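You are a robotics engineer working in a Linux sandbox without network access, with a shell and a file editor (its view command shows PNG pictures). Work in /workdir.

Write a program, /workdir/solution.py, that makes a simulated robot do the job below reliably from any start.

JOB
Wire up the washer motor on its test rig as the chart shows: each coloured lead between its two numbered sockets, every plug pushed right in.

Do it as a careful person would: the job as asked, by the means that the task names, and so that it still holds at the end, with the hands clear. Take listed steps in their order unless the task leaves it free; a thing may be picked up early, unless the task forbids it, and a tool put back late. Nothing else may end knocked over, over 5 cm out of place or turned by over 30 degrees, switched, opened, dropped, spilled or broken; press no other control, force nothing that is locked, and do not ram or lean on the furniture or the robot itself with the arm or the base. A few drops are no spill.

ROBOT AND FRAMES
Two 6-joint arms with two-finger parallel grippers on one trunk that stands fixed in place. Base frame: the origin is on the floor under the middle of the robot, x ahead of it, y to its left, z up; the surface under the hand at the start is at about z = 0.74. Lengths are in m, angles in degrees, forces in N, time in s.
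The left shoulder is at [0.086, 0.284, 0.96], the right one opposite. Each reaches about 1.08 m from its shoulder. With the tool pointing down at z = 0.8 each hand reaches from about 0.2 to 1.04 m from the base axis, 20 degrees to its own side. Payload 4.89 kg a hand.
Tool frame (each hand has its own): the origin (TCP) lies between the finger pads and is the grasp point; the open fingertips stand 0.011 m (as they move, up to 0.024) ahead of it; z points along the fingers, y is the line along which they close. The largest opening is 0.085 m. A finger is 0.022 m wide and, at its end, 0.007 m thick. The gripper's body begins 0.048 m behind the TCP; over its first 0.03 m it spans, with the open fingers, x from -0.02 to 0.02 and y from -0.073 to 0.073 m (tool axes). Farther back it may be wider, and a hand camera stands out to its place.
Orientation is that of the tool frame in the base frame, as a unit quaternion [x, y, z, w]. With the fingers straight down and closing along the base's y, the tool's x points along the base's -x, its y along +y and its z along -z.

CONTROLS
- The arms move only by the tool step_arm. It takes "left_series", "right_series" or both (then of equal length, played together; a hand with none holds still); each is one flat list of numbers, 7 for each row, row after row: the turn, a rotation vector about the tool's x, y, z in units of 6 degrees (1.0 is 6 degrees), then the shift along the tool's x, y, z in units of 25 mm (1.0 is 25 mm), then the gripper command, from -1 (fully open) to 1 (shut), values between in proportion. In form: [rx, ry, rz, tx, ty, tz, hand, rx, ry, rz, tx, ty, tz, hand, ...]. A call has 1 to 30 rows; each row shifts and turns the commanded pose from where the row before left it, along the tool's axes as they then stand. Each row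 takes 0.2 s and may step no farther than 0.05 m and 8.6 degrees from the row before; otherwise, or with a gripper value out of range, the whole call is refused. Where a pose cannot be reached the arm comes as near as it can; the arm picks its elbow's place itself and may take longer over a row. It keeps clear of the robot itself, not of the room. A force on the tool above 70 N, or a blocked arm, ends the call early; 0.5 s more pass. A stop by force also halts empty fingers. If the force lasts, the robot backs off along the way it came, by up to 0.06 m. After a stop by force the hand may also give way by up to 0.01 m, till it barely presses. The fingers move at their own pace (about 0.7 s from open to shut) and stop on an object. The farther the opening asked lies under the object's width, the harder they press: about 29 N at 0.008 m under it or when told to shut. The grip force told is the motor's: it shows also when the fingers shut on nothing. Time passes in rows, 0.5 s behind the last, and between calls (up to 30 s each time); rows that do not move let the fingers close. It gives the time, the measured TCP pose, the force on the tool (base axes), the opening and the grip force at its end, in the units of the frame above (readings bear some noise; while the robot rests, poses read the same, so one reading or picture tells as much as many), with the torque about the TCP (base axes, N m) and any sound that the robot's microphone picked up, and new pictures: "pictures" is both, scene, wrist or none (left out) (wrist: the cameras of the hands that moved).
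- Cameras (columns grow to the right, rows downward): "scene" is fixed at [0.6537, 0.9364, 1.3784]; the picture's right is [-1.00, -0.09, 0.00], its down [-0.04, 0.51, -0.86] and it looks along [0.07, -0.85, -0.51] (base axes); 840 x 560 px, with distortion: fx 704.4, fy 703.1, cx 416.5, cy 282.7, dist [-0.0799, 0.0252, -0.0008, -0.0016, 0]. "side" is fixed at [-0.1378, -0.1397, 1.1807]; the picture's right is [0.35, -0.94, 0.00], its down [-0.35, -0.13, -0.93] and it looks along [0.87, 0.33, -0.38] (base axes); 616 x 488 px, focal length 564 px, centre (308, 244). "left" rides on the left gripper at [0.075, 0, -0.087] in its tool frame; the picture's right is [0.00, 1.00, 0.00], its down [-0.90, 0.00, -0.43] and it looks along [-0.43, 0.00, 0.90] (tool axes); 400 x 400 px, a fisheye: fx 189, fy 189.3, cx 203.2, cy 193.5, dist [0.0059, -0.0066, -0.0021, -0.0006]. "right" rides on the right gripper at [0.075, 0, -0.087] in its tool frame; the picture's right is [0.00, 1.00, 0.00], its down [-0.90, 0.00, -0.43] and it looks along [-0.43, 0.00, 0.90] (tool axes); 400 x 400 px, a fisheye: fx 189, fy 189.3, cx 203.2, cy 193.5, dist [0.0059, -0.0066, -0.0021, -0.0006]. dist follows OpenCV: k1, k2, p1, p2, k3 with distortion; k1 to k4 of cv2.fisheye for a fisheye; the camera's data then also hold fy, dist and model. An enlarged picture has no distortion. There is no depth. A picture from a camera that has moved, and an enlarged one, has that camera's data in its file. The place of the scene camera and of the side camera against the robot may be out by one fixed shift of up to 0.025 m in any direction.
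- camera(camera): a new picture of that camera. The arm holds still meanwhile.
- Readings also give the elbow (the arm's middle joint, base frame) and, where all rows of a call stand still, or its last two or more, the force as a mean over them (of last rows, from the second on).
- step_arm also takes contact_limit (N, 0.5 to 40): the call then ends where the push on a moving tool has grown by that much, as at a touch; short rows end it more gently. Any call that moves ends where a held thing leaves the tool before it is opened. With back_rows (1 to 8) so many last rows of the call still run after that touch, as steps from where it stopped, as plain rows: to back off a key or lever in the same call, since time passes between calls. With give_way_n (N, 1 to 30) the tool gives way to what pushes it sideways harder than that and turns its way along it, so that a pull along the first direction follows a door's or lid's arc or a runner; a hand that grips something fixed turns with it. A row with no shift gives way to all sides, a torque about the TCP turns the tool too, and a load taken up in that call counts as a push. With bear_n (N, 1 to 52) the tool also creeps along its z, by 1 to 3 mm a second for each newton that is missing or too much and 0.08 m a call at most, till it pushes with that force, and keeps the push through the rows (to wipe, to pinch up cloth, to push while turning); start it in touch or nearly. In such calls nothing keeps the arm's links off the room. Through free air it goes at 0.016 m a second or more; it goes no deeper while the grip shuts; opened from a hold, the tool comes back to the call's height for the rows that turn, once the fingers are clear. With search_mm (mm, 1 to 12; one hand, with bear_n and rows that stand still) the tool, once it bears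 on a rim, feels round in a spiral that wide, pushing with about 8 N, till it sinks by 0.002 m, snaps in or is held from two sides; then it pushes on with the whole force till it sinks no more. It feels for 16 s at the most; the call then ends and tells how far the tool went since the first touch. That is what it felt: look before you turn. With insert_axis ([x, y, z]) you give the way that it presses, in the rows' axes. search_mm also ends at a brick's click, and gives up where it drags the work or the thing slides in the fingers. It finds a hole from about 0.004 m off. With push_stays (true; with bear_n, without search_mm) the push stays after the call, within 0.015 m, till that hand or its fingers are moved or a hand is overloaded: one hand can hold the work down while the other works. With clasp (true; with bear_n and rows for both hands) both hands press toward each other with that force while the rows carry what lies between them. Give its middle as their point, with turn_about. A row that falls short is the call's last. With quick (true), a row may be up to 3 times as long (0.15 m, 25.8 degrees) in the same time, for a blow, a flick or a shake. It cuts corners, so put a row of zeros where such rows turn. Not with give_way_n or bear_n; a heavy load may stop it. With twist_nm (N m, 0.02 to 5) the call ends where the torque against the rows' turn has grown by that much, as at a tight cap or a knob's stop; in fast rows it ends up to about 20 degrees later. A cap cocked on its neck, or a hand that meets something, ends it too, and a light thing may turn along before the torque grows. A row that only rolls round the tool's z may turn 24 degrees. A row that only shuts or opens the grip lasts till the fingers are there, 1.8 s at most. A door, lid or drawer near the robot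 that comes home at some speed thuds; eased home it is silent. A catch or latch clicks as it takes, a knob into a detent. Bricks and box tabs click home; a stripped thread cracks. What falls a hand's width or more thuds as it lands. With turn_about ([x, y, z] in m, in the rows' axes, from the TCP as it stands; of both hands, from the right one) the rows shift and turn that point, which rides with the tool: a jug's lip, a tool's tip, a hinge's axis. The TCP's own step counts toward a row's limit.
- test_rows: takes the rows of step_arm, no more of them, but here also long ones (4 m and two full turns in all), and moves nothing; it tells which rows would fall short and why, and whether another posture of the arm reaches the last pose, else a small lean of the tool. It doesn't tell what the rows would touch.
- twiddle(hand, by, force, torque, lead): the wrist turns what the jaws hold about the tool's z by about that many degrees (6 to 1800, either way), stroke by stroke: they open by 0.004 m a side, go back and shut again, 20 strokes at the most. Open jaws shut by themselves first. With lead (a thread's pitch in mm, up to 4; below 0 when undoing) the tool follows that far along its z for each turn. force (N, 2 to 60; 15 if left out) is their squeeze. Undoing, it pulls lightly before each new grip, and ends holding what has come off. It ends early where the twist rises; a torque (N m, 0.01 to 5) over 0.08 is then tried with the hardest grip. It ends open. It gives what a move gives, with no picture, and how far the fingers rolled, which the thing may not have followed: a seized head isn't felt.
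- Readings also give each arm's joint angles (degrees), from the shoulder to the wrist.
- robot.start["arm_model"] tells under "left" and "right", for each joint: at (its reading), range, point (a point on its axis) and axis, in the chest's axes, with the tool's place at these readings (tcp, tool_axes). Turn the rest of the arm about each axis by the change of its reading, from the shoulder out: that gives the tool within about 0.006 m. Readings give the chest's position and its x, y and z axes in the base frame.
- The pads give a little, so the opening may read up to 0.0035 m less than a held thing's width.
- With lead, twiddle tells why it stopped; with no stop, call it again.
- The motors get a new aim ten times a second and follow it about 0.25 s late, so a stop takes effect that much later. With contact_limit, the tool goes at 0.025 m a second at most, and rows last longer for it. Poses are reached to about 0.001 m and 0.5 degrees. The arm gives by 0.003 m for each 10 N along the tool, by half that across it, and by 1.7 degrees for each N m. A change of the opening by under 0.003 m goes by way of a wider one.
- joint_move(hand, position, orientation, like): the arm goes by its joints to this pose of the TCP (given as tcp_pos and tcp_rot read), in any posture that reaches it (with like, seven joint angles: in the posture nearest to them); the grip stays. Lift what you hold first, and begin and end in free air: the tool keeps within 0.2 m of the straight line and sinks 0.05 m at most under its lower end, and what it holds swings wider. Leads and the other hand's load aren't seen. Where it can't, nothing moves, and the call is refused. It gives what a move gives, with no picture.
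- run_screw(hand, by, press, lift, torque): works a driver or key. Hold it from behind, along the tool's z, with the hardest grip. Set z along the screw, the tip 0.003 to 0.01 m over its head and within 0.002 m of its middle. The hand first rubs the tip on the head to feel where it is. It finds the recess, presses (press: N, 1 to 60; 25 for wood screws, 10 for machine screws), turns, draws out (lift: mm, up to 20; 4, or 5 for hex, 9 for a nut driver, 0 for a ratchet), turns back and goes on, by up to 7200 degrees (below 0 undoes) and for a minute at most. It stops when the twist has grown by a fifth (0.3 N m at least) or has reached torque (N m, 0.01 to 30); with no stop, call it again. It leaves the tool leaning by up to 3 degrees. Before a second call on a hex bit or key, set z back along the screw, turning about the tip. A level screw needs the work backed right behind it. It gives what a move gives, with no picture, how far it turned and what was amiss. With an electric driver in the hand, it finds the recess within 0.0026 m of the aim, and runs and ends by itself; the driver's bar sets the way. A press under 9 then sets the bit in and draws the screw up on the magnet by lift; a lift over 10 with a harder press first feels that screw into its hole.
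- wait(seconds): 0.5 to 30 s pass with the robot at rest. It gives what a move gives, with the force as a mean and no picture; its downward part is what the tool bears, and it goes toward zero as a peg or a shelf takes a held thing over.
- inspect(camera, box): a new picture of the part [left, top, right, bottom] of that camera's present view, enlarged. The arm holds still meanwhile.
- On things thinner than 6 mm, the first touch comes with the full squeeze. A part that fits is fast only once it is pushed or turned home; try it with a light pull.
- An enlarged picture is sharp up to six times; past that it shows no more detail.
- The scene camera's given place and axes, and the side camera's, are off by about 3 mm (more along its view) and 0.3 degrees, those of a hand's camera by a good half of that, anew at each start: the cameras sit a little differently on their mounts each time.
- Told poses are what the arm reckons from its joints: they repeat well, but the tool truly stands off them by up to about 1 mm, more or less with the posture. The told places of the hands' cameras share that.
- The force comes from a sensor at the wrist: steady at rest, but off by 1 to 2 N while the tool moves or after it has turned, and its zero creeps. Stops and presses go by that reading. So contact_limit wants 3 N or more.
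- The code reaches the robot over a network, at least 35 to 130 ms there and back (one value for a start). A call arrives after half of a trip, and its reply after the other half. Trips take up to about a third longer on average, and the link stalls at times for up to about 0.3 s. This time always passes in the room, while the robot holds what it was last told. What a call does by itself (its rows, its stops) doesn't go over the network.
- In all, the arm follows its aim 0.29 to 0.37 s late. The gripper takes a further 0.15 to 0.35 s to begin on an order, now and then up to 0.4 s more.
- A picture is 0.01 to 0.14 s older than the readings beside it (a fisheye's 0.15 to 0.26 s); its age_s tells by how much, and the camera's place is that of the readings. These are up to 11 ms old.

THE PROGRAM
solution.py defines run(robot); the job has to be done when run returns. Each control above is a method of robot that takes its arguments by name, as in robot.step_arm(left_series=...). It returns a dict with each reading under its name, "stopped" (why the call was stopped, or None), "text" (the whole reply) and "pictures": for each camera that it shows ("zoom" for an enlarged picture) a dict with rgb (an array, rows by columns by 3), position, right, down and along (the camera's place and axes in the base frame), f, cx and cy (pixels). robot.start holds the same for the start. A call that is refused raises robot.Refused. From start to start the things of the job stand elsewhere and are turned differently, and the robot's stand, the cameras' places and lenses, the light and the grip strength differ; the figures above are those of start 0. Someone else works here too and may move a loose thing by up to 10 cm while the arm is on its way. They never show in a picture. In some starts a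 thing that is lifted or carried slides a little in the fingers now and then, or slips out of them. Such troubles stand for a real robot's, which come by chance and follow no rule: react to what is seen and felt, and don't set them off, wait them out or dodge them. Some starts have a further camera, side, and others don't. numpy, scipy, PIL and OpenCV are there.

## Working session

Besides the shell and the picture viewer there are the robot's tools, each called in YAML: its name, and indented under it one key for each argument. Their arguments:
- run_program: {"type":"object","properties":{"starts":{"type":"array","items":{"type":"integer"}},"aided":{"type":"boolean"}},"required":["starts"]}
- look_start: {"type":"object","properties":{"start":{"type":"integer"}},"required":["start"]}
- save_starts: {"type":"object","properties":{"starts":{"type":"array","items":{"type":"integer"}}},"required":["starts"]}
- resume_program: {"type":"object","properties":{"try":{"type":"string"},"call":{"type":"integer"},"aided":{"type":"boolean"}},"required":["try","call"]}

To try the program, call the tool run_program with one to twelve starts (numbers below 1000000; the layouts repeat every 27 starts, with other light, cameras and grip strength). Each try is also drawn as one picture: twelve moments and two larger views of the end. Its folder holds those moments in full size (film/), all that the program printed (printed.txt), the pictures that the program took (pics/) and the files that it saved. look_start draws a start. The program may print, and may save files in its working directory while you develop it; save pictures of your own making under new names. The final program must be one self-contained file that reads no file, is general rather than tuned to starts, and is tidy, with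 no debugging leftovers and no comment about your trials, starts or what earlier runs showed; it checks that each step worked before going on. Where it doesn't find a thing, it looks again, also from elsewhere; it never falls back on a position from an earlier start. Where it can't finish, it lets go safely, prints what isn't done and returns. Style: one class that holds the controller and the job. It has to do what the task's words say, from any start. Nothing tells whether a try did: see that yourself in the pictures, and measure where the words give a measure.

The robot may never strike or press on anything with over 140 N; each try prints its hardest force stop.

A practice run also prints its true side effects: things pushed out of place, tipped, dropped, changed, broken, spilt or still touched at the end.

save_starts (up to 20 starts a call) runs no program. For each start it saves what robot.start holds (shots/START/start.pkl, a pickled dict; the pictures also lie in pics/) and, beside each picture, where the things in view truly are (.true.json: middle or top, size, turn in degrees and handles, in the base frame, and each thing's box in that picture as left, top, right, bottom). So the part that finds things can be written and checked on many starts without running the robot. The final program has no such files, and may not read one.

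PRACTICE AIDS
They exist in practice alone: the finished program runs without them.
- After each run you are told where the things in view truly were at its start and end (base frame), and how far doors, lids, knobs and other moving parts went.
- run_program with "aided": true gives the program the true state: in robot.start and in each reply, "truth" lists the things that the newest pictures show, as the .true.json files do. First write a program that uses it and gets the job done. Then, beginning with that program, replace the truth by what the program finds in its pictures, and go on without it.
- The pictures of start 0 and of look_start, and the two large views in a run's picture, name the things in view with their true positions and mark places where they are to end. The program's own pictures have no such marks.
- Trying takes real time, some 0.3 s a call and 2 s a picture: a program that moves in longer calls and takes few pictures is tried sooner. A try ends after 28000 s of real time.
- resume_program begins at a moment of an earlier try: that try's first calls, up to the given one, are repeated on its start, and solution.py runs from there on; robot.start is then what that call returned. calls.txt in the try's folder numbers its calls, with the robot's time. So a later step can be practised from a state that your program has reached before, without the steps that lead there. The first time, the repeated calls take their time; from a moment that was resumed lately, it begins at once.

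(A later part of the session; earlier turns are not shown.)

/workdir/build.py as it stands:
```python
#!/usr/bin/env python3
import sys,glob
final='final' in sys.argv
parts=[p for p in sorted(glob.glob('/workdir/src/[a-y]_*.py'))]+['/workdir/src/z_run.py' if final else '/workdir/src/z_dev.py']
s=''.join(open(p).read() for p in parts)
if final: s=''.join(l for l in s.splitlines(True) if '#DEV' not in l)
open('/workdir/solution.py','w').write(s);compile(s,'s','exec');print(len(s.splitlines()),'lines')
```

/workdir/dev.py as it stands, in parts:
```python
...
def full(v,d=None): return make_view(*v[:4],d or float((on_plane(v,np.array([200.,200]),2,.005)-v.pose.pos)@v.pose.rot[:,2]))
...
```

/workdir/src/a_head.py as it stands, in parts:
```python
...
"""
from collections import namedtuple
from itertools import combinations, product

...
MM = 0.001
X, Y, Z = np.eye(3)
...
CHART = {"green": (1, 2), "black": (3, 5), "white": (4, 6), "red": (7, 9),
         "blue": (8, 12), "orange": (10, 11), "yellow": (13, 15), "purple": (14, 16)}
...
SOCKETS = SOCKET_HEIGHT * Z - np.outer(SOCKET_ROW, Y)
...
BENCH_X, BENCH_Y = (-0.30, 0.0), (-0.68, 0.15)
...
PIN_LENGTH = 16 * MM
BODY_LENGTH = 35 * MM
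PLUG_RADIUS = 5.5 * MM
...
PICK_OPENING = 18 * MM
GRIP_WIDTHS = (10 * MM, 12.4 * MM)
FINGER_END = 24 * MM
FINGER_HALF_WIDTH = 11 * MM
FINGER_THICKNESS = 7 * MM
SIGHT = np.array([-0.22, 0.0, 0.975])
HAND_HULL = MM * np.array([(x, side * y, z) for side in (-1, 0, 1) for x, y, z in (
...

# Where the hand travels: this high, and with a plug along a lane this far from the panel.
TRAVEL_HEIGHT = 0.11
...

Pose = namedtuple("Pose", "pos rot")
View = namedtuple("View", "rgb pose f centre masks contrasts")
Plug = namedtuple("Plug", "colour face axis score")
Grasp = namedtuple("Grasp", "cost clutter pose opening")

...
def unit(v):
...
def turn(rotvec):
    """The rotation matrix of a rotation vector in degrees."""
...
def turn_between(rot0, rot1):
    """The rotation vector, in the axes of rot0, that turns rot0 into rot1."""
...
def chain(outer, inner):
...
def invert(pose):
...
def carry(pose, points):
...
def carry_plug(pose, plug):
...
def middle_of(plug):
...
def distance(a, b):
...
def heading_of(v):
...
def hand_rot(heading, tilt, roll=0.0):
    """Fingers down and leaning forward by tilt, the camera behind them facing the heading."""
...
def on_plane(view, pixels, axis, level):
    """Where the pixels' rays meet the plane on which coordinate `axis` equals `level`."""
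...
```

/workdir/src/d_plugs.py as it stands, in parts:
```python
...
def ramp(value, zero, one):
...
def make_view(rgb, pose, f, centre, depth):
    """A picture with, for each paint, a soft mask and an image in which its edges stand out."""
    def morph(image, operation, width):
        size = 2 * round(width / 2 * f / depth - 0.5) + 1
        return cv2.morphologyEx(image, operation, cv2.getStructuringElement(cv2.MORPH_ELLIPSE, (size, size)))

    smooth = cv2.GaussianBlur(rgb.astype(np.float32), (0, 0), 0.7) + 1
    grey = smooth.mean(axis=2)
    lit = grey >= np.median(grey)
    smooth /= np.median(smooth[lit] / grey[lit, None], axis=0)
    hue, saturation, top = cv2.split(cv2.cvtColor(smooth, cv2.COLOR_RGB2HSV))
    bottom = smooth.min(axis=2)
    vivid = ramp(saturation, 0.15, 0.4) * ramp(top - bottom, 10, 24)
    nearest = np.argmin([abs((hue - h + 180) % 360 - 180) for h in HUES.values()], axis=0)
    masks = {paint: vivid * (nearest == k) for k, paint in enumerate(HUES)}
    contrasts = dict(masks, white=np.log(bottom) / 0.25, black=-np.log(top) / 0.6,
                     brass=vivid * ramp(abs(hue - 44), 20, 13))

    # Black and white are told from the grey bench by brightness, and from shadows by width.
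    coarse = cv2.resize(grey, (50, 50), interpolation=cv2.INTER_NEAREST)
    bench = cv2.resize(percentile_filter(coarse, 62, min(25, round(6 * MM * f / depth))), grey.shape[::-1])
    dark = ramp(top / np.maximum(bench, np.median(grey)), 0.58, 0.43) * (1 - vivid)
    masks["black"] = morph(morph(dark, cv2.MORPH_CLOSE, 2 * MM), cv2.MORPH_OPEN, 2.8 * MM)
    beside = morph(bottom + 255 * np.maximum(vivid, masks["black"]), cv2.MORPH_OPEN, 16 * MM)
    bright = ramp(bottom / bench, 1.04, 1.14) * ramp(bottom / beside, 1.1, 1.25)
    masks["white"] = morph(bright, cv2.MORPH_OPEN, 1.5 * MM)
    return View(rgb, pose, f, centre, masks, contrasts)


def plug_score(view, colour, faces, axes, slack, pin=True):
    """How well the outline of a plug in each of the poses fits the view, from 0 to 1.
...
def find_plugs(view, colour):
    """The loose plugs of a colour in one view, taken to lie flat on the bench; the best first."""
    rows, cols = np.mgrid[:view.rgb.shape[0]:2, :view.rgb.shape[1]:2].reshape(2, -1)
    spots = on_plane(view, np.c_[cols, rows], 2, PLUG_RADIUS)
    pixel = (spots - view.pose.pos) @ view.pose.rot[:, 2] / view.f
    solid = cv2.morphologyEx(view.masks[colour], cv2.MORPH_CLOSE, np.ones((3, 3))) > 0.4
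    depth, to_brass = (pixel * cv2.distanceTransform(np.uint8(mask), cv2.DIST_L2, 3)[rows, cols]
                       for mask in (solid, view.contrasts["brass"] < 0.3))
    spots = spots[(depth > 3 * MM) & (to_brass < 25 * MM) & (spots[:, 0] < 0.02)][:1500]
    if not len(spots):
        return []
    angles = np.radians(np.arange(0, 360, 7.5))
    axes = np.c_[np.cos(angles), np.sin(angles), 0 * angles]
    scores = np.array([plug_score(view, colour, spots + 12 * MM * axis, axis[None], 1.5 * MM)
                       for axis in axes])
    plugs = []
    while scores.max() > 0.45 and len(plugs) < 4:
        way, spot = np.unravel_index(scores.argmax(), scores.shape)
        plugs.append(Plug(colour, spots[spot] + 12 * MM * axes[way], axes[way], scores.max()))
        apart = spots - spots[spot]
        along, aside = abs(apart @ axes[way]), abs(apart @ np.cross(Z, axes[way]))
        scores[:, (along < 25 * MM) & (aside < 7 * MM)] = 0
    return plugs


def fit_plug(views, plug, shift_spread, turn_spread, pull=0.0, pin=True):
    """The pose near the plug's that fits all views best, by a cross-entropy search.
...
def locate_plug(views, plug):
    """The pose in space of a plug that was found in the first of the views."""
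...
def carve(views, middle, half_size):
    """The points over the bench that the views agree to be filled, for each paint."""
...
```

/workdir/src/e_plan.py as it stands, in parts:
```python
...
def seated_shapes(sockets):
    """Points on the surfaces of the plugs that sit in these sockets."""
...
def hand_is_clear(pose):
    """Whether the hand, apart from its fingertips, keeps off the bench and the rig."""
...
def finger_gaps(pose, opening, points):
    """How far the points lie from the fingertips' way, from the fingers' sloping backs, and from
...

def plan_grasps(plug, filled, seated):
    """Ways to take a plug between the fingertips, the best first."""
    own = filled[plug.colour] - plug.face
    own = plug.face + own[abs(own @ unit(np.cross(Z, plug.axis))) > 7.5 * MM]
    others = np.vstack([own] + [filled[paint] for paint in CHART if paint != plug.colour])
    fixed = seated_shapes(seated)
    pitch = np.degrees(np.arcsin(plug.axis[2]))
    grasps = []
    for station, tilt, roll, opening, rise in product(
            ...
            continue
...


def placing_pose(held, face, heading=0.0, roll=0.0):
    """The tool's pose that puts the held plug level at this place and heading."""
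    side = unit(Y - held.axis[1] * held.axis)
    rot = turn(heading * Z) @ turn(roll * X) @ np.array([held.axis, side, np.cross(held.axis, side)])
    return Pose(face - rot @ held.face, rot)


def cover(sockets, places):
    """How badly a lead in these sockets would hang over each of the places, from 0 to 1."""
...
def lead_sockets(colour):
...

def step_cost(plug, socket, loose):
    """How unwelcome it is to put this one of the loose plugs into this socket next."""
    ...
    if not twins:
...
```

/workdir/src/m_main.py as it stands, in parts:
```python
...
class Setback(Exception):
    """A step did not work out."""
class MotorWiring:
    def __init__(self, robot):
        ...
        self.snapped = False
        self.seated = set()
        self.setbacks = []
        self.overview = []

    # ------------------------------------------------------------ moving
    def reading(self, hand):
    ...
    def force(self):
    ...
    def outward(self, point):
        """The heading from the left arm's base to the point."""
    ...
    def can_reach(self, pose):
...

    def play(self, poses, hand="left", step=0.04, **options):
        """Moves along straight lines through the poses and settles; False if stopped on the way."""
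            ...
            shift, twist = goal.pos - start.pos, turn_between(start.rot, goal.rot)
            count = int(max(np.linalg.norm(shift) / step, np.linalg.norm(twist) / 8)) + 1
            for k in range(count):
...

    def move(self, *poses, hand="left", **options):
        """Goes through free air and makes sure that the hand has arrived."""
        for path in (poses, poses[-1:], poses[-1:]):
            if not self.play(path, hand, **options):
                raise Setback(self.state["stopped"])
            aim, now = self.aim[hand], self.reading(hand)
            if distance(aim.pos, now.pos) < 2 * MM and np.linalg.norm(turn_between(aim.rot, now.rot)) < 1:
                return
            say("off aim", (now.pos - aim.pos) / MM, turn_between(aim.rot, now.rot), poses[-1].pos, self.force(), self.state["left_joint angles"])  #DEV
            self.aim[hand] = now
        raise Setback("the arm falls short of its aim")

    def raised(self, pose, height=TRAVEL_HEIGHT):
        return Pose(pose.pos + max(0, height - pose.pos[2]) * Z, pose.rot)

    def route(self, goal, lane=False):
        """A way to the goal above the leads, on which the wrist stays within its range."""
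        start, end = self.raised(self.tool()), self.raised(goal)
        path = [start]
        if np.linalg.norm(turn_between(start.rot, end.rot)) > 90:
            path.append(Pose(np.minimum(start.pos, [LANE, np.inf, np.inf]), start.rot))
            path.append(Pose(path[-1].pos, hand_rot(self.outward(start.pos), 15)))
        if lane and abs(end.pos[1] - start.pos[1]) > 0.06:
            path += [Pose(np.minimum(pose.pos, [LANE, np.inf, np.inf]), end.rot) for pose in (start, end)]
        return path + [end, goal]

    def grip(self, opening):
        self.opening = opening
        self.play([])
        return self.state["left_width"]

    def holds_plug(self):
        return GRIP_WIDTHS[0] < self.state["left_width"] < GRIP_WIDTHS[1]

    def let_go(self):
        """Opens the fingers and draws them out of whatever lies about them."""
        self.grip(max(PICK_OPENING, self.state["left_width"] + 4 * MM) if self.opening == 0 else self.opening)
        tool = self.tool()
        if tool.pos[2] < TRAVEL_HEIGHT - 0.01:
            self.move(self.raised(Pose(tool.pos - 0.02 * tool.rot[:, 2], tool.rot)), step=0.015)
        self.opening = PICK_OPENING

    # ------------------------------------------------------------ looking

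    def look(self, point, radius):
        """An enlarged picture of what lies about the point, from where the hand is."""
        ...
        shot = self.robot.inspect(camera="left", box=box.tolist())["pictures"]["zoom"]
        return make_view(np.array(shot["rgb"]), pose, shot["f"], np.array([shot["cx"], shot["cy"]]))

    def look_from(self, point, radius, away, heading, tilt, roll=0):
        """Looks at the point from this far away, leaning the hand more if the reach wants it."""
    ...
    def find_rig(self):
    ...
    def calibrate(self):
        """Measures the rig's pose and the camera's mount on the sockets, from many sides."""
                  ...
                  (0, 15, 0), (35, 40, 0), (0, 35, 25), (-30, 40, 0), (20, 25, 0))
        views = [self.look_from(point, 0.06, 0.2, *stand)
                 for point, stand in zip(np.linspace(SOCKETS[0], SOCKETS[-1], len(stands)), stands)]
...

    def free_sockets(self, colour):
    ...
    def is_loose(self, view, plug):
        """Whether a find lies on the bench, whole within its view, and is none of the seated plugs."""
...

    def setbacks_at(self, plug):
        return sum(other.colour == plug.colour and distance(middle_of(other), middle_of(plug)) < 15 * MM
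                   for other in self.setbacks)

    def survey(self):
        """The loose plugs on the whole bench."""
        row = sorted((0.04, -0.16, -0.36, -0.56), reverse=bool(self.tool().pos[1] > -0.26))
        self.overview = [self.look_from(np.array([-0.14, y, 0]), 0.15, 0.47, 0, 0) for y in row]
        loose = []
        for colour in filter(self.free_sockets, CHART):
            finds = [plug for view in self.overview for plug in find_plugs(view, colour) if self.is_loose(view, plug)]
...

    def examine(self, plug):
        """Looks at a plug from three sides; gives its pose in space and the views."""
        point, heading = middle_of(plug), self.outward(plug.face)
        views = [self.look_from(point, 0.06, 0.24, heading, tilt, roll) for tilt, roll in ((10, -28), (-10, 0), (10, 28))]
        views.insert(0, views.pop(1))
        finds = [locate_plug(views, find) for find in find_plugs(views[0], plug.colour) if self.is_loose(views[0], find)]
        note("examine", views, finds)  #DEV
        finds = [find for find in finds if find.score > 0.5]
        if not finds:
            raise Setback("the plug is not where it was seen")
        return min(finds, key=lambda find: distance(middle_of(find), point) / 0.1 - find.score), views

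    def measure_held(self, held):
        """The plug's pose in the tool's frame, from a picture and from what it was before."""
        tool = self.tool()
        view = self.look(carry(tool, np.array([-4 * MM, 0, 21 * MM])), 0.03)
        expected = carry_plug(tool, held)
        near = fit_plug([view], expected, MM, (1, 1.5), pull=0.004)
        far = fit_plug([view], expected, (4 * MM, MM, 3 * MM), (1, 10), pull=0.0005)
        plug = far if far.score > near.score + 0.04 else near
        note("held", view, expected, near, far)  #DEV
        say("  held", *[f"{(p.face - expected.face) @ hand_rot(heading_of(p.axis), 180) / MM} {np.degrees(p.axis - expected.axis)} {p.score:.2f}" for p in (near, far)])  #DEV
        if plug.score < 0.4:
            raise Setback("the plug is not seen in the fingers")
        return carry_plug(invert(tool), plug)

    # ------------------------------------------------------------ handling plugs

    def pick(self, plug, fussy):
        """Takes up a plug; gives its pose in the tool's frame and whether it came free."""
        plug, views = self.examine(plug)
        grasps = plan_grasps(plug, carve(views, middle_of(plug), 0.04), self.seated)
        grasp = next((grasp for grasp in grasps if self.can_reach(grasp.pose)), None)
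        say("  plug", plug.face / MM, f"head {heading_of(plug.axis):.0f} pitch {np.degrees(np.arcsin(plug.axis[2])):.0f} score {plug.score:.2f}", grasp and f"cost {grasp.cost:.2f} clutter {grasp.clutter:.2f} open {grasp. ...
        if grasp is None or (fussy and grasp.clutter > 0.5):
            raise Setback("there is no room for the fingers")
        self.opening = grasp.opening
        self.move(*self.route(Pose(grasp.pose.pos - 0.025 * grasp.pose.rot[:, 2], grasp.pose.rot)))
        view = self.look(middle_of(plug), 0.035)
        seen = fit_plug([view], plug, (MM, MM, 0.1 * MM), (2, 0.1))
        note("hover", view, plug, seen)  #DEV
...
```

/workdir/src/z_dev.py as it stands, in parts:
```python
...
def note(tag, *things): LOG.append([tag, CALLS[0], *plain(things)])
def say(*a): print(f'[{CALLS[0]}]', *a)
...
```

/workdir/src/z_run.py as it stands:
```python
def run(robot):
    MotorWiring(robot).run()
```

View /workdir/v/s.png

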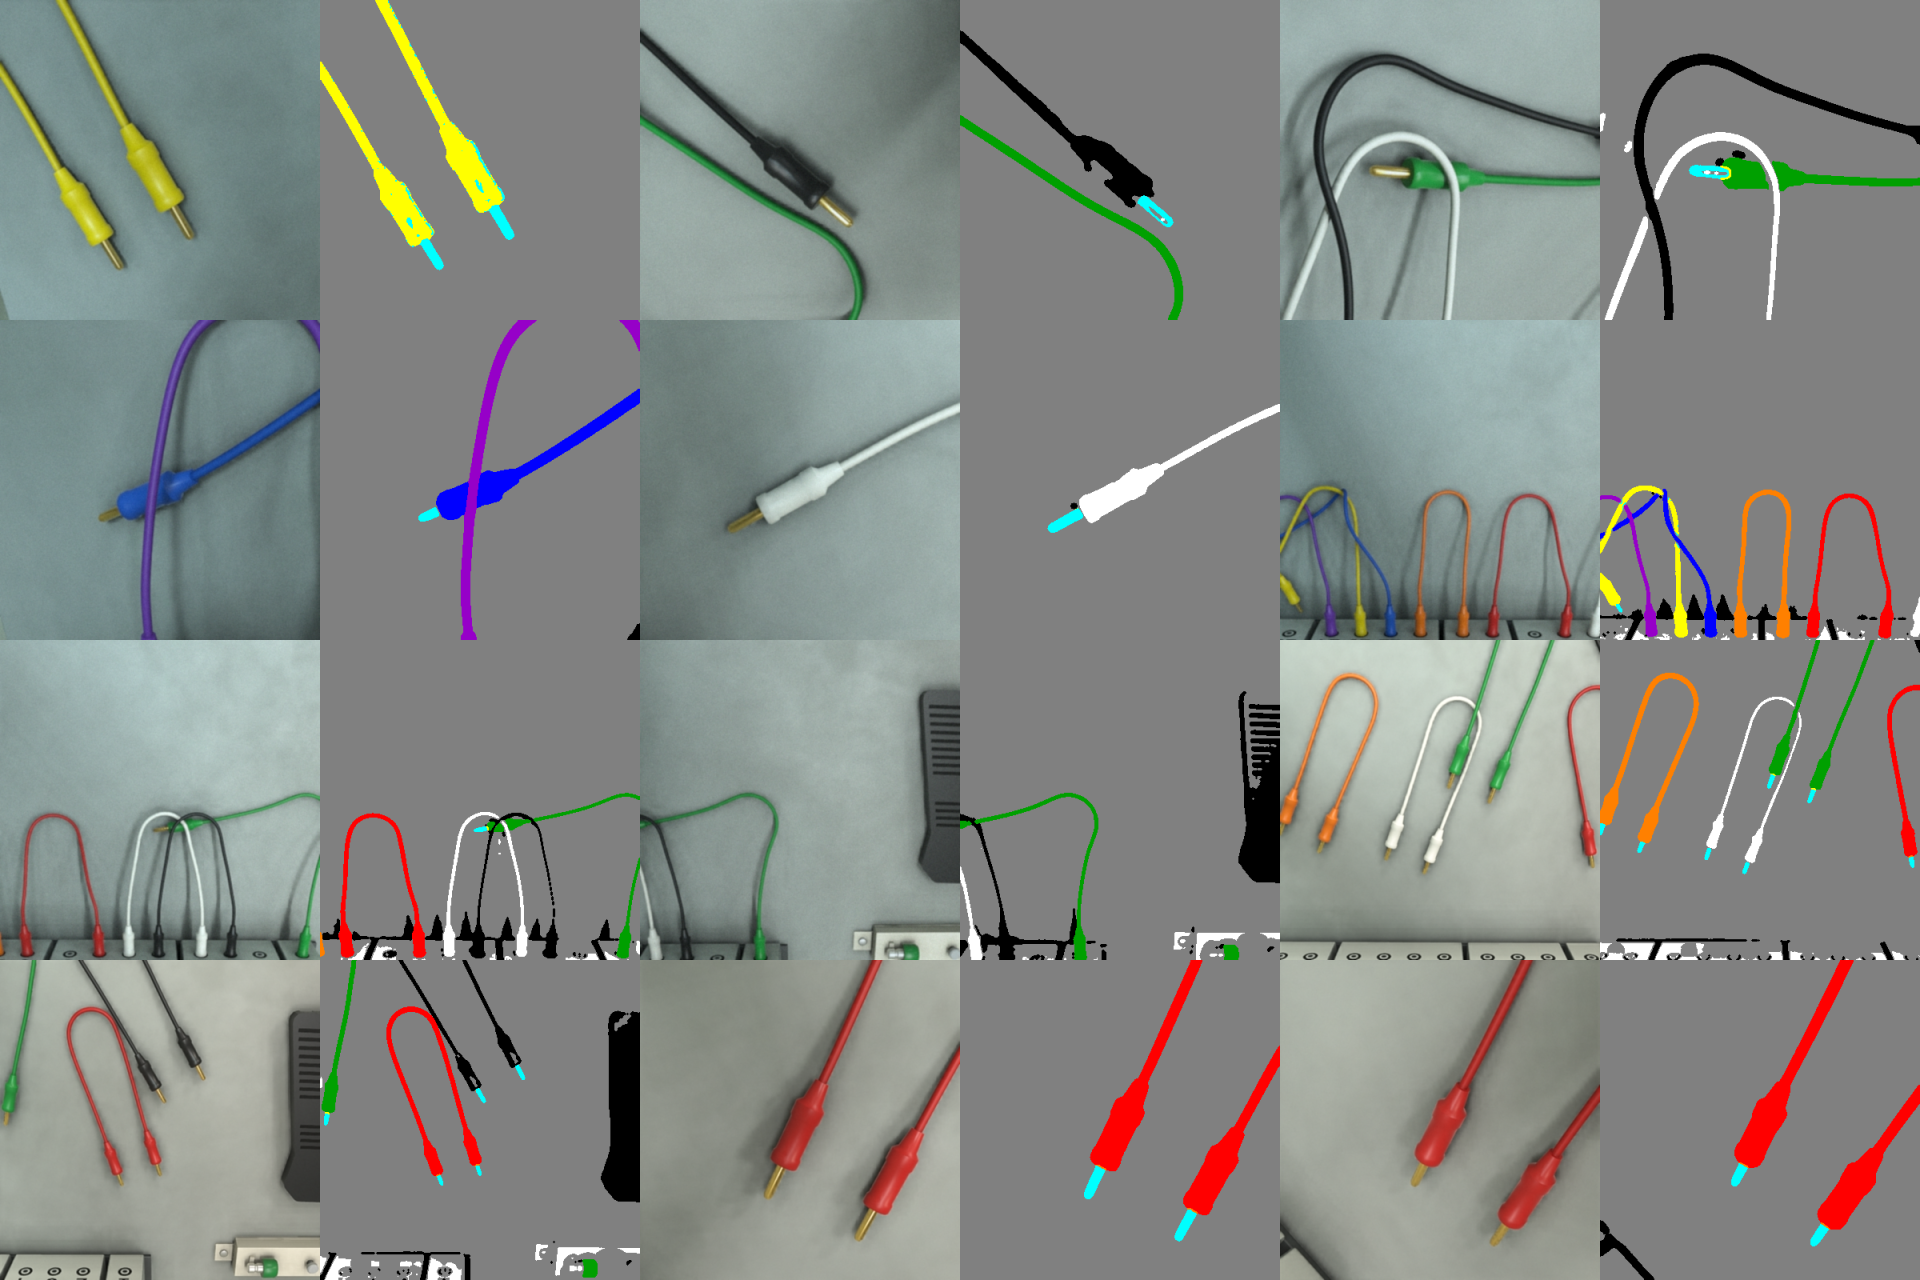

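```bash
cd /workdir && python3 - <<'E'
p='src/a_head.py';s=open(p).read()
s=s.replace("from collections import namedtuple\n","from collections import Counter, namedtuple\nfrom contextlib import suppress\n")
a=s.index("# Where the hand travels");b=s.index("Pose = namedtuple")
s=s[:a]+'''# Heights of the hand: above all leads, and with a whole lead hanging from it.
TRAVEL_HEIGHT = 0.11
HOIST_HEIGHT = 0.36
SEATING_FORCE = 14
SEATED_GAP = 1.2 * MM
MAX_STEPS = 70

'''+s[b:]
s=s.replace('Grasp = namedtuple("Grasp", "cost clutter pose opening")','Grasp = namedtuple("Grasp", "cost clutter pose opening pull")')
open(p,'w').write(s)
p='src/d_plugs.py';s=open(p).read()
s=s.replace("cv2.MORPH_CLOSE, 2 * MM), cv2.MORPH_OPEN, 2.8 * MM","cv2.MORPH_CLOSE, 3 * MM), cv2.MORPH_OPEN, 2.8 * MM")
s=s.replace("(depth > 3 * MM) & (to_brass < 25 * MM)","(depth > 2.3 * MM) & (to_brass < 25 * MM)")
s+='''def trace_cable(plug, points):
    """Follows the cable from a plug through its filled points: length, place and direction."""
    place, axis, trace = plug.face - BODY_LENGTH * plug.axis, plug.axis, []
    for length in BODY_LENGTH + np.arange(6, 70, 6) * MM:
        ahead = place - 6 * MM * axis
        offsets = points - ahead
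        near = offsets[(abs(offsets @ axis) < 2 * MM) & (distance(offsets * (X + Y + Z / 2), 0) < 5 * MM)]
        if len(near) > 3:
            ahead = ahead + near.mean(axis=0)
            axis = unit(2 * axis + unit(place - ahead))
            trace.append((length, ahead, axis))
        place = ahead
    return trace


def painted_spots(views, colour):
    """The places on the bench that the views show in this colour."""
    return np.vstack([on_plane(view, 3 * np.argwhere(view.masks[colour].T[::3, ::3] > 0.5), 2, PLUG_RADIUS)
                      for view in views])


def socket_gap(view, socket):
    """How far the chart's plug stands out of a socket, or None if the view does not show it."""
    colour = next(colour for colour, numbers in CHART.items() if socket + 1 in numbers)
    gaps = np.arange(-2 * MM, PIN_LENGTH, 0.2 * MM)
    scores = sum(plug_score(view, colour, SOCKETS[socket] - np.outer(gaps, X), X[None], slack, pin=False)
                 for slack in (0.6 * MM, 1.2 * MM)) / 2
    say("  gap", socket + 1, f"{gaps[scores.argmax()] / MM:.1f} {scores.max():.2f}")  #DEV
    return gaps[scores.argmax()] if scores.max() > 0.4 else None


'''
open(p,'w').write(s)
p='src/e_plan.py';s=open(p).read()
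a=s.index("def plan_grasps");b=s.index("def placing_pose")
s=s[:a]+'''def fingers_fit(pose, opening, fixed):
    """Whether the hand keeps off the rig and off the seated plugs."""
    return (carry(pose, FINGERTIPS)[:, 0].max() < -3 * MM and hand_is_clear(pose)
            and np.all(np.min(finger_gaps(pose, opening, fixed), axis=0) > 0))


def pinching_pose(place, axis, tilt, roll):
    """The tool's pose with the fingertips on both sides of a place, just off the bench at least."""
    rot = hand_rot(heading_of(axis), np.degrees(np.arcsin(axis[2])) + tilt, roll)
    depth = 5 * MM - FINGER_HALF_WIDTH * abs(np.sin(np.radians(tilt)))
    pos = place - (FINGER_END - depth) * rot[:, 2]
    return Pose(pos + max(0, 0.3 * MM - carry(Pose(pos, rot), FINGERTIPS)[:, 2].min()) * Z, rot)


def plan_grasps(plug, filled, seated):
    """Ways to take a plug by its barrel, and ways to pull it by its cable to where the fingers were."""
    others = np.vstack([filled[paint] for paint in CHART if paint != plug.colour])
    own, fixed = filled[plug.colour], seated_shapes(seated)
    sites = [(length, plug.face - length * plug.axis, plug.axis) for length in MM * np.array([15, 18, 21])]
    sites += [(length, place, unit(axis * (X + Y))) for length, place, axis in trace_cable(plug, own)
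              if length > BODY_LENGTH + FINGER_HALF_WIDTH]
    for length, place, axis in sites:
        pull = -(length - 12 * MM) * axis if length > BODY_LENGTH else None
        beside = np.vstack([others, own[abs((own - place) @ unit(np.cross(Z, axis))) > 7.5 * MM]])
        beside = beside[distance(beside[:, :2], place[:2]) < 0.04]
        for tilt, roll, opening in product((-20, -10, 0, 5, 10, 15, 20, 25, 30), (0, -6, 6),
                                           (PICK_OPENING, 15.5 * MM) if pull is None else (11 * MM,)):
            pose = pinching_pose(place, axis, tilt, roll)
            if pull is None:
                cost = ((abs(tilt - 15) + max(0, 10 - tilt)) / 20 + (length - 15 * MM) / (20 * MM)
                        + (PICK_OPENING - opening) / (15 * MM))
            elif fingers_fit(Pose(pose.pos + pull, pose.rot), opening, fixed):
                cost = abs(tilt) / 40 + length / 0.4
            else:
                continue
            if fingers_fit(pose, opening, fixed):
                hits = ramp(np.transpose(finger_gaps(pose, opening, beside)), 1.5 * MM, -1.5 * MM)
                clutter = np.max(hits * [1, 0.1, 1], axis=1).sum() / 40
                yield Grasp(cost + clutter + abs(roll) / 8, clutter, pose, opening, pull)


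'''+s[b:]
a=s.index("def step_cost")
s=s[:a]+'''def room(spots, colour, places):
    """How far the places lie from every lead but the one of this colour."""
    return cKDTree(np.vstack([spots[other] for other in CHART if other != colour])).query(places)[0]


def twin_of(plug, loose):
    return next((other for other in loose if other.colour == plug.colour and other is not plug), None)


def step_cost(plug, socket, loose, spots):
    """How unwelcome it is to begin a lead by putting this loose plug into this socket."""
    sockets, twin = lead_sockets(plug.colour), twin_of(plug, loose)
    cost = plug.face[0] + ramp(room(spots, plug.colour, middle_of(plug)), 20 * MM, 5 * MM) + ramp(plug.score, 0.75, 0.5)
    for other in loose:
        if other.colour != plug.colour:
            rests_on_it = distance(spots[plug.colour], middle_of(other)).min() < 12 * MM
            cost += cover(sockets, middle_of(other)) + 0.4 * rests_on_it
    if twin:
        on_left = (plug.face - twin.face) @ np.cross(Z, plug.axis + twin.axis) > 0
        cost += 0.5 * (on_left != (socket == sockets[0])) + 0.3 * needs_hoist(twin, socket, spots)
    return cost


def needs_hoist(twin, socket, spots):
    """Whether the other plug of a lead would be dragged, or is hard to get at where it lies."""
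    place = middle_of(twin)
    return (distance(place, SOCKETS[socket]) > 0.19 or cover([socket], place) > 0.2
            or room(spots, twin.colour, place) < 18 * MM)


def landing_spot(spots, colour, socket):
    """A free place for a plug whose lead has its other end in the socket."""
    side = 1 if socket == lead_sockets(colour)[1] else -1
    places = np.array([(x, SOCKETS[socket, 1] + side * y, 0) for x in np.arange(-0.205, -0.12, 0.01)
                       for y in np.arange(0, 0.16, 0.01) if np.hypot(x, y) < 0.215])
    places = places[(places[:, 1] > BENCH_Y[0] + 0.08) & (places[:, 1] < BENCH_Y[1] - 0.1)]
    wanted = SOCKETS[socket] * Y + [-0.19, side * 0.06, 0]
    worth = np.minimum(room(spots, colour, places), 0.05) - 0.04 * cover([socket], places)
    return places[np.argmax(worth - 0.1 * distance(places, wanted))]


'''
open(p,'w').write(s)
p='src/a_head.py';s=open(p).read()
s=s.replace("SIGHT = np","FINGERTIPS = np.array([(x * FINGER_HALF_WIDTH, y * 14 * MM, FINGER_END) for x in (-1, 1) for y in (-1, 1)])\nSIGHT = np");open(p,'w').write(s)

p='src/m_main.py';s=open(p).read()
s=s.replace('''        self.seated = set()
        self.setbacks = []
        self.overview = []
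''','''        self.held = None
        self.spots = {}
        self.seated = set()
        self.doubted = set()
        self.tried = []
        self.tugs = Counter()
''')
s=s.replace("count = int(max(np.linalg.norm(shift) / step, np.linalg.norm(twist) / 8)) + 1","count = int(max(np.linalg.norm(shift) / step, np.linalg.norm(twist) / 8.4) + 0.9999)")
s=s.replace('hand="left", step=0.04,','hand="left", step=0.048,')
a=s.index("    def move(self");b=s.index("    # ------------------------------------------------------------ looking")
s=s[:a]+'''    def move(self, *poses, hand="left", **options):
        """Goes through free air, makes sure that the hand has arrived and keeps the aim true."""
        for path in (poses, poses[-1:], poses[-1:]):
            if not self.play(path, hand, **options):
                raise Setback(self.state["stopped"])
            aim, now = self.aim[hand], self.reading(hand)
            shift, twist = now.pos - aim.pos, turn_between(aim.rot, now.rot)
            if np.linalg.norm(shift) < 3.5 * MM and np.linalg.norm(twist) < 1.2:
                self.aim[hand] = Pose(aim.pos + 0.3 * shift, aim.rot @ turn(0.3 * twist))
                return
            say("off aim", shift / MM, twist, poses[-1].pos / MM, self.force(), self.state["left_joint angles"])  #DEV
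            self.aim[hand] = now
        raise Setback("the arm falls short of its aim")

    def shifted(self, shift):
        """The pose that the hand aims at, shifted."""
        aim = chain(invert(self.rig), self.aim["left"])
        return Pose(aim.pos + shift, aim.rot)

    def route(self, goal):
        """A way to the goal above the leads, on which the wrist stays within its range."""
        path = [Pose(pose.pos + max(0, TRAVEL_HEIGHT - pose.pos[2]) * Z, pose.rot)
                for pose in (self.shifted(0), goal)]
        if np.linalg.norm(turn_between(path[0].rot, goal.rot)) > 110:
            midway = (path[0].pos + path[1].pos) / 2
            path.insert(1, Pose(midway, hand_rot(self.outward(midway), 20)))
        return path + [goal]

    def grip(self, opening):
        self.opening = opening
        self.play([])

    def expect_plug(self):
        if not GRIP_WIDTHS[0] < self.state["left_width"] < GRIP_WIDTHS[1]:
            raise Setback("the fingers do not hold the plug by its barrel")

    def let_go(self):
        """Opens the fingers and draws them out of whatever lies about them."""
        self.held = None
        if self.opening == 0:
            self.grip(self.state["left_width"] + 7 * MM)
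        aim = self.shifted(0)
        if aim.pos[2] < TRAVEL_HEIGHT - 0.01:
            back = -0.02 * aim.rot[:, 2]
            self.move(self.shifted(back), self.shifted(back * (X + Y) + (TRAVEL_HEIGHT - aim.pos[2]) * Z), step=0.015)
        self.opening = PICK_OPENING

'''+s[b:]
s=s.replace('np.array([shot["cx"], shot["cy"]]))','np.array([shot["cx"], shot["cy"]]), local[2])')
s=s.replace("setbacks_at","tries_at").replace("for other in self.setbacks)","for other in self.tried)")
s=s.replace("self.overview = [self.look_from","views = [self.look_from").replace("        loose = []\n","        self.spots = {colour: painted_spots(views, colour) for colour in CHART}\n        loose = []\n").replace("self.overview","views")
a=s.index("    def examine(self")
s=s[:a]+'''    def examine(self, plug):
        """Looks at a plug from three sides; gives its pose in space and what lies about it."""
        point = plug.face - 0.03 * plug.axis
        views = [self.look_from(point, 0.07, 0.26, self.outward(point), tilt, roll)
                 for tilt, roll in ((8, -25), (-10, 0), (8, 25))]
        views.insert(0, views.pop(1))
        finds = [locate_plug(views, find) for find in find_plugs(views[0], plug.colour) if self.is_loose(views[0], find)]
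        note("examine", views, finds)  #DEV
        finds = [find for find in finds if find.score > 0.5]
        if not finds:
            raise Setback("the plug is not where it was seen")
        found = min(finds, key=lambda find: distance(middle_of(find), middle_of(plug)) / 0.1 - find.score)
        return found, carve(views, found.face - 0.03 * found.axis, 0.06)

    def measure_held(self):
        """Finds how the plug sits in the fingers now."""
        self.expect_plug()
        tool = self.tool()
        expected = carry_plug(tool, self.held)
        view = self.look(middle_of(expected), 0.03)
        plug = fit_plug([view], expected, (3 * MM, 0.7 * MM, 3 * MM), (0.7, 6), pull=0.003)
        note("held", view, expected, plug)  #DEV
        say("  held", (plug.face - expected.face) / MM, np.degrees(plug.axis - expected.axis), f"{plug.score:.2f} w {self.state['left_width']}")  #DEV
        if plug.score < 0.45:
            raise Setback("the plug is not seen in the fingers")
        self.held = carry_plug(invert(tool), plug)

    # ------------------------------------------------------------ handling plugs

    def choose_grasp(self, plug, filled):
        """The best grasp within reach. Tries that failed make the other kinds more welcome."""
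        tries = max(0, self.tries_at(plug) - 1)
        tug_cost = 0.7 + 0.7 * self.tugs[plug.colour] - 0.4 * tries
        random = np.random.default_rng(len(self.tried))
        for grasp in sorted(plan_grasps(plug, filled, self.seated), key=lambda grasp: (
                grasp.cost + tug_cost * (grasp.pull is not None) + 0.15 * tries * random.random())):
            if self.can_reach(grasp.pose):
                say("  plug", plug.face / MM, f"head {heading_of(plug.axis):.0f} pitch {np.degrees(np.arcsin(plug.axis[2])):.0f} score {plug.score:.2f} cost {grasp.cost:.2f} clutter {grasp.clutter:.2f} open {grasp.opening / MM:.0f} in hand {carry_plug(invert(grasp.pose), plug).face / MM} tilt {np.degrees(np.arccos(-grasp.pose.rot[2, 2])):.0f}", "" if grasp.pull is None else f"TUG {grasp.pull / MM}")  #DEV
                return grasp
        raise Setback("the hand cannot get at the plug")

    def pinch(self, plug, pose, opening):
        """Comes down to the pose, if the plug still lies there, and shuts the fingers."""
        self.opening = opening
        self.move(*self.route(Pose(pose.pos - 0.04 * pose.rot[:, 2], pose.rot)))
        view = self.look(middle_of(plug), 0.035)
        seen = fit_plug([view], plug, (MM, MM, 0.1 * MM), (2, 0.1), pull=0.003, pin=False)
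        note("hover", view, plug, seen)  #DEV
        hidden = carry(invert(pose), plug.face)[0] < -BODY_LENGTH
        if not hidden and (seen.score < 0.4 or distance(middle_of(seen), middle_of(plug)) > 2.5 * MM):
            raise Setback("the plug has moved")
        rest = self.force()  #DEV
        self.play([pose], step=5 * MM, contact_limit=8)
        say("  hover", (seen.face - plug.face) / MM, f"{seen.score:.2f} down", (self.tool().pos - pose.pos) / MM, self.force() - rest)  #DEV
        if distance(self.tool().pos, pose.pos) > 3.5 * MM:
            raise Setback("something is in the fingers' way")
        self.grip(0)
        say("  shut", self.state["left_width"], self.force() - rest)  #DEV
        if self.state["left_width"] < MM:
            raise Setback("the fingers closed on nothing")

    def take(self, plug, pose, opening):
        self.pinch(plug, pose, opening)
        held = carry_plug(invert(self.tool()), plug)
        self.held = held._replace(face=held.face * (X + Z), axis=unit(held.axis * (X + Z)))

    def tug(self, plug, grasp):
        """Draws a plug into the open by its cable."""
        self.tugs[plug.colour] += 1
        self.pinch(plug, grasp.pose, grasp.opening)
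        self.play([self.shifted(3 * MM * Z)])
        self.play([self.shifted(grasp.pull)], step=5 * MM, contact_limit=6)

    def hoist(self, spot):
        """Lifts the whole lead by the held plug and lays its other plug down on the spot."""
        def above(place, height):
            return Pose(place * (X + Y) + height * Z, hand_rot(0, 40))

        start = np.clip(self.tool().pos, [-0.19, -1, 0], [-0.12, 1, 1])
        self.move(*self.route(above(start, HOIST_HEIGHT)), step=0.025)
        self.expect_plug()
        self.move(above(spot + 0.025 * X, HOIST_HEIGHT), step=0.02)
        self.move(above(spot + 0.025 * X, TRAVEL_HEIGHT + 0.03), step=0.02)

    def offer(self, socket, gap):
        """The tool's pose with the held plug on the socket's axis, its barrel this far out."""
        for roll in (0, 10, -10, 20, -20, 30, -30):
            pose = placing_pose(self.held, SOCKETS[socket], roll)
            if self.can_reach(pose) and carry(pose, FINGERTIPS)[:, 0].max() < -0.5 * MM:
                return Pose(pose.pos - gap * X, pose.rot)
        raise Setback("the plug sits badly in the fingers")

    def standing_out(self):
        """How far the held plug's barrel is from the panel."""
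        return -carry(self.tool(), self.held.face)[0]

    def push_home(self, socket, rest):
        """Pushes the held plug on until it bears; True if it is right in then."""
        way = self.standing_out() + 4 * MM
        for _ in range(5):
            self.play([self.shifted(way * X)], step=3 * MM, contact_limit=25)
            say("  push", carry(self.tool(), self.held.face) / MM - SOCKETS[socket] / MM, self.force() - rest, self.snapped)  #DEV
            if (rest - self.force())[0] > SEATING_FORCE:
                break
            way = 1.5 * MM
        self.play([self.shifted((self.tool().pos - self.shifted(0).pos) * X)])
        if self.snapped:
            return True
        gap = socket_gap(self.look(SOCKETS[socket] - 0.015 * X, 0.03), socket)
        return gap is not None and gap < SEATED_GAP

    def insert(self, socket):
        """Puts the held plug into the socket; if that fails, the plug is drawn clear of it."""
        self.move(*self.route(self.offer(socket, PIN_LENGTH + 9 * MM)), step=0.02)
        for _ in range(3):
            self.measure_held()
            self.move(self.offer(socket, PIN_LENGTH + 3 * MM), step=5 * MM)
            rest, self.snapped = self.force(), False
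            self.doubted.add(socket)
            self.play([self.offer(socket, PIN_LENGTH - 4.5 * MM)], step=2.5 * MM, contact_limit=12)
            say("  enter", carry(self.tool(), self.held.face) / MM - SOCKETS[socket] / MM, self.force() - rest)  #DEV
            entered = (rest - self.force())[0] < 6 and not self.state["stopped"]
            if not entered:
                note("enter", self.look(SOCKETS[socket] - 0.015 * X, 0.02))  #DEV
                on_rim = self.standing_out()
                self.play([], bear_n=12, search_mm=5, insert_axis=self.held.axis.tolist())
                entered = self.standing_out() < on_rim - 1.5 * MM
            if entered and self.push_home(socket, rest):
                self.seated.add(socket)
                self.doubted.discard(socket)
                return
            self.play([self.shifted((self.standing_out() - PIN_LENGTH - 9 * MM) * X)], step=4 * MM)
        raise Setback("the plug does not go into its socket")

    def set_down(self):
        """Lays what the fingers hold on a free part of the bench, to be taken afresh."""
        sockets = lead_sockets(self.held.colour)
        anchor = next((socket for socket in sockets if socket in self.seated), None)
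        spot = landing_spot(self.spots, self.held.colour, sockets[0] if anchor is None else anchor)
        heading = 0 if anchor is None else 60 * np.sign(spot[1] - SOCKETS[anchor, 1])
        pose = pinching_pose(spot + (PLUG_RADIUS + 2 * MM) * Z, turn(heading * Z)[:, 0], 15, 0)
        self.held = None
        self.move(*self.route(Pose(pose.pos + 0.04 * Z, pose.rot)), step=0.02)
        self.play([pose], step=5 * MM, contact_limit=4)

    def free_hand(self):
        if self.held and self.state["left_width"] > MM:
            self.set_down()
        self.let_go()

    # ------------------------------------------------------------ the whole job

    def choose_step(self, loose):
        """The loose plug to go in next, and its socket. A lead that is begun is finished first."""
        def cost(step):
            plug, socket = step
            begun = len(self.free_sockets(plug.colour)) == 1
            return 1.5 * self.tries_at(plug) + (-4 if begun else step_cost(plug, socket, loose, self.spots))

        if not loose:
            raise Setback("no loose plug is in sight")
        return min(((plug, socket) for plug in loose for socket in self.free_sockets(plug.colour)), key=cost)

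    def wire_next(self):
        loose = self.survey()
        plug, socket = self.choose_step(loose)
        say(f"STEP {plug.colour} -> {socket + 1}", plug.face / MM, f"score {plug.score:.2f} cost {step_cost(plug, socket, loose, self.spots):.2f} loose {len(loose)}+{len(self.seated)} t {self.state['time']}")  #DEV
        twin, first = twin_of(plug, loose), len(self.free_sockets(plug.colour)) == 2
        self.tried.append(plug)
        plug, filled = self.examine(plug)
        grasp = self.choose_grasp(plug, filled)
        if first and self.tries_at(plug) == 1 and (grasp.pull is not None or grasp.clutter > 0.5):
            raise Setback("the plug is hemmed in, so another is tried first")
        if grasp.pull is not None:
            return self.tug(plug, grasp)
        self.take(plug, grasp.pose, grasp.opening)
        self.move(self.shifted(0.012 * Z), step=6 * MM)
        self.expect_plug()
        self.offer(socket, 0)
        if first and (not twin or self.tries_at(twin) or needs_hoist(twin, socket, self.spots)):
            say("  hoist", landing_spot(self.spots, plug.colour, socket) / MM)  #DEV
            self.hoist(landing_spot(self.spots, plug.colour, socket))
        self.insert(socket)

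    def check_sockets(self, sockets):
        """Looks whether these sockets have their plugs right in, and pushes home those that stand out."""
        gaps, middle = {}, np.full(3, np.inf)
        for socket in sorted(sockets):
            if distance(SOCKETS[socket], middle) > 0.055:
                middle = SOCKETS[socket] - [0.015, 0.045, 0]
                view = self.look_from(middle, 0.065, 0.22, 0, 0)
                note("check", view)  #DEV
            gaps[socket] = socket_gap(view, socket)
        self.doubted.clear()
        self.seated = self.seated - set(gaps) | {socket for socket, gap in gaps.items() if gap is not None}
        return all(gap is not None and gap < SEATED_GAP for gap in gaps.values())

    def run(self):
        self.move(Pose(np.array([0.36, -0.5, 0.32]), hand_rot(0, 0)), hand="right")
        self.find_rig()
        self.calibrate()
        for _ in range(30):
            try:
                self.free_hand()
                if self.doubted:
                    self.check_sockets(self.doubted)
                elif len(self.seated) < len(SOCKETS):
                    self.wire_next()
                else:
                    say("RESULT", self.check_sockets(self.seated))
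                    break
            except Setback as setback:
                say("  SETBACK", setback)  #DEV
        self.free_hand()
        self.survey()


'''
open(p,'w').write(s)
p='src/e_plan.py';s=open(p).read()
s=s.replace('''def placing_pose(held, face, heading=0.0, roll=0.0):
    """The tool's pose that puts the held plug level at this place and heading."""''','''def placing_pose(held, face, roll):
    """The tool's pose that puts the held plug at this place, square to the panel."""''').replace("turn(heading * Z) @ turn(roll * X) @ np.array([held","turn(roll * X) @ np.array([held")
open(p,'w').write(s)
E
./build.py; cat > sumr.sh <<'E'
#!/bin/bash
# sumr.sh RUN : one block per start
for d in /workdir/runs/$(printf %03d $1)_*; do echo "== $(basename $d): $(grep -c STEP $d/printed.txt) steps; $(grep -h RESULT $d/printed.txt); $(grep -h REAL $d/printed.txt | cut -c1-11)"
awk '/STEP/{s=$1" "$3" "$5} /SETBACK|TUG|first touch|CRASH|Error|not done/{print "   " s " | " $0}' $d/printed.txt | sed -E 's/; the commanded pose.*//; s/ +/ /g' | cut -c1-${2:-170}; done
E
chmod +x sumr.sh
```

```text
1009 lines
```

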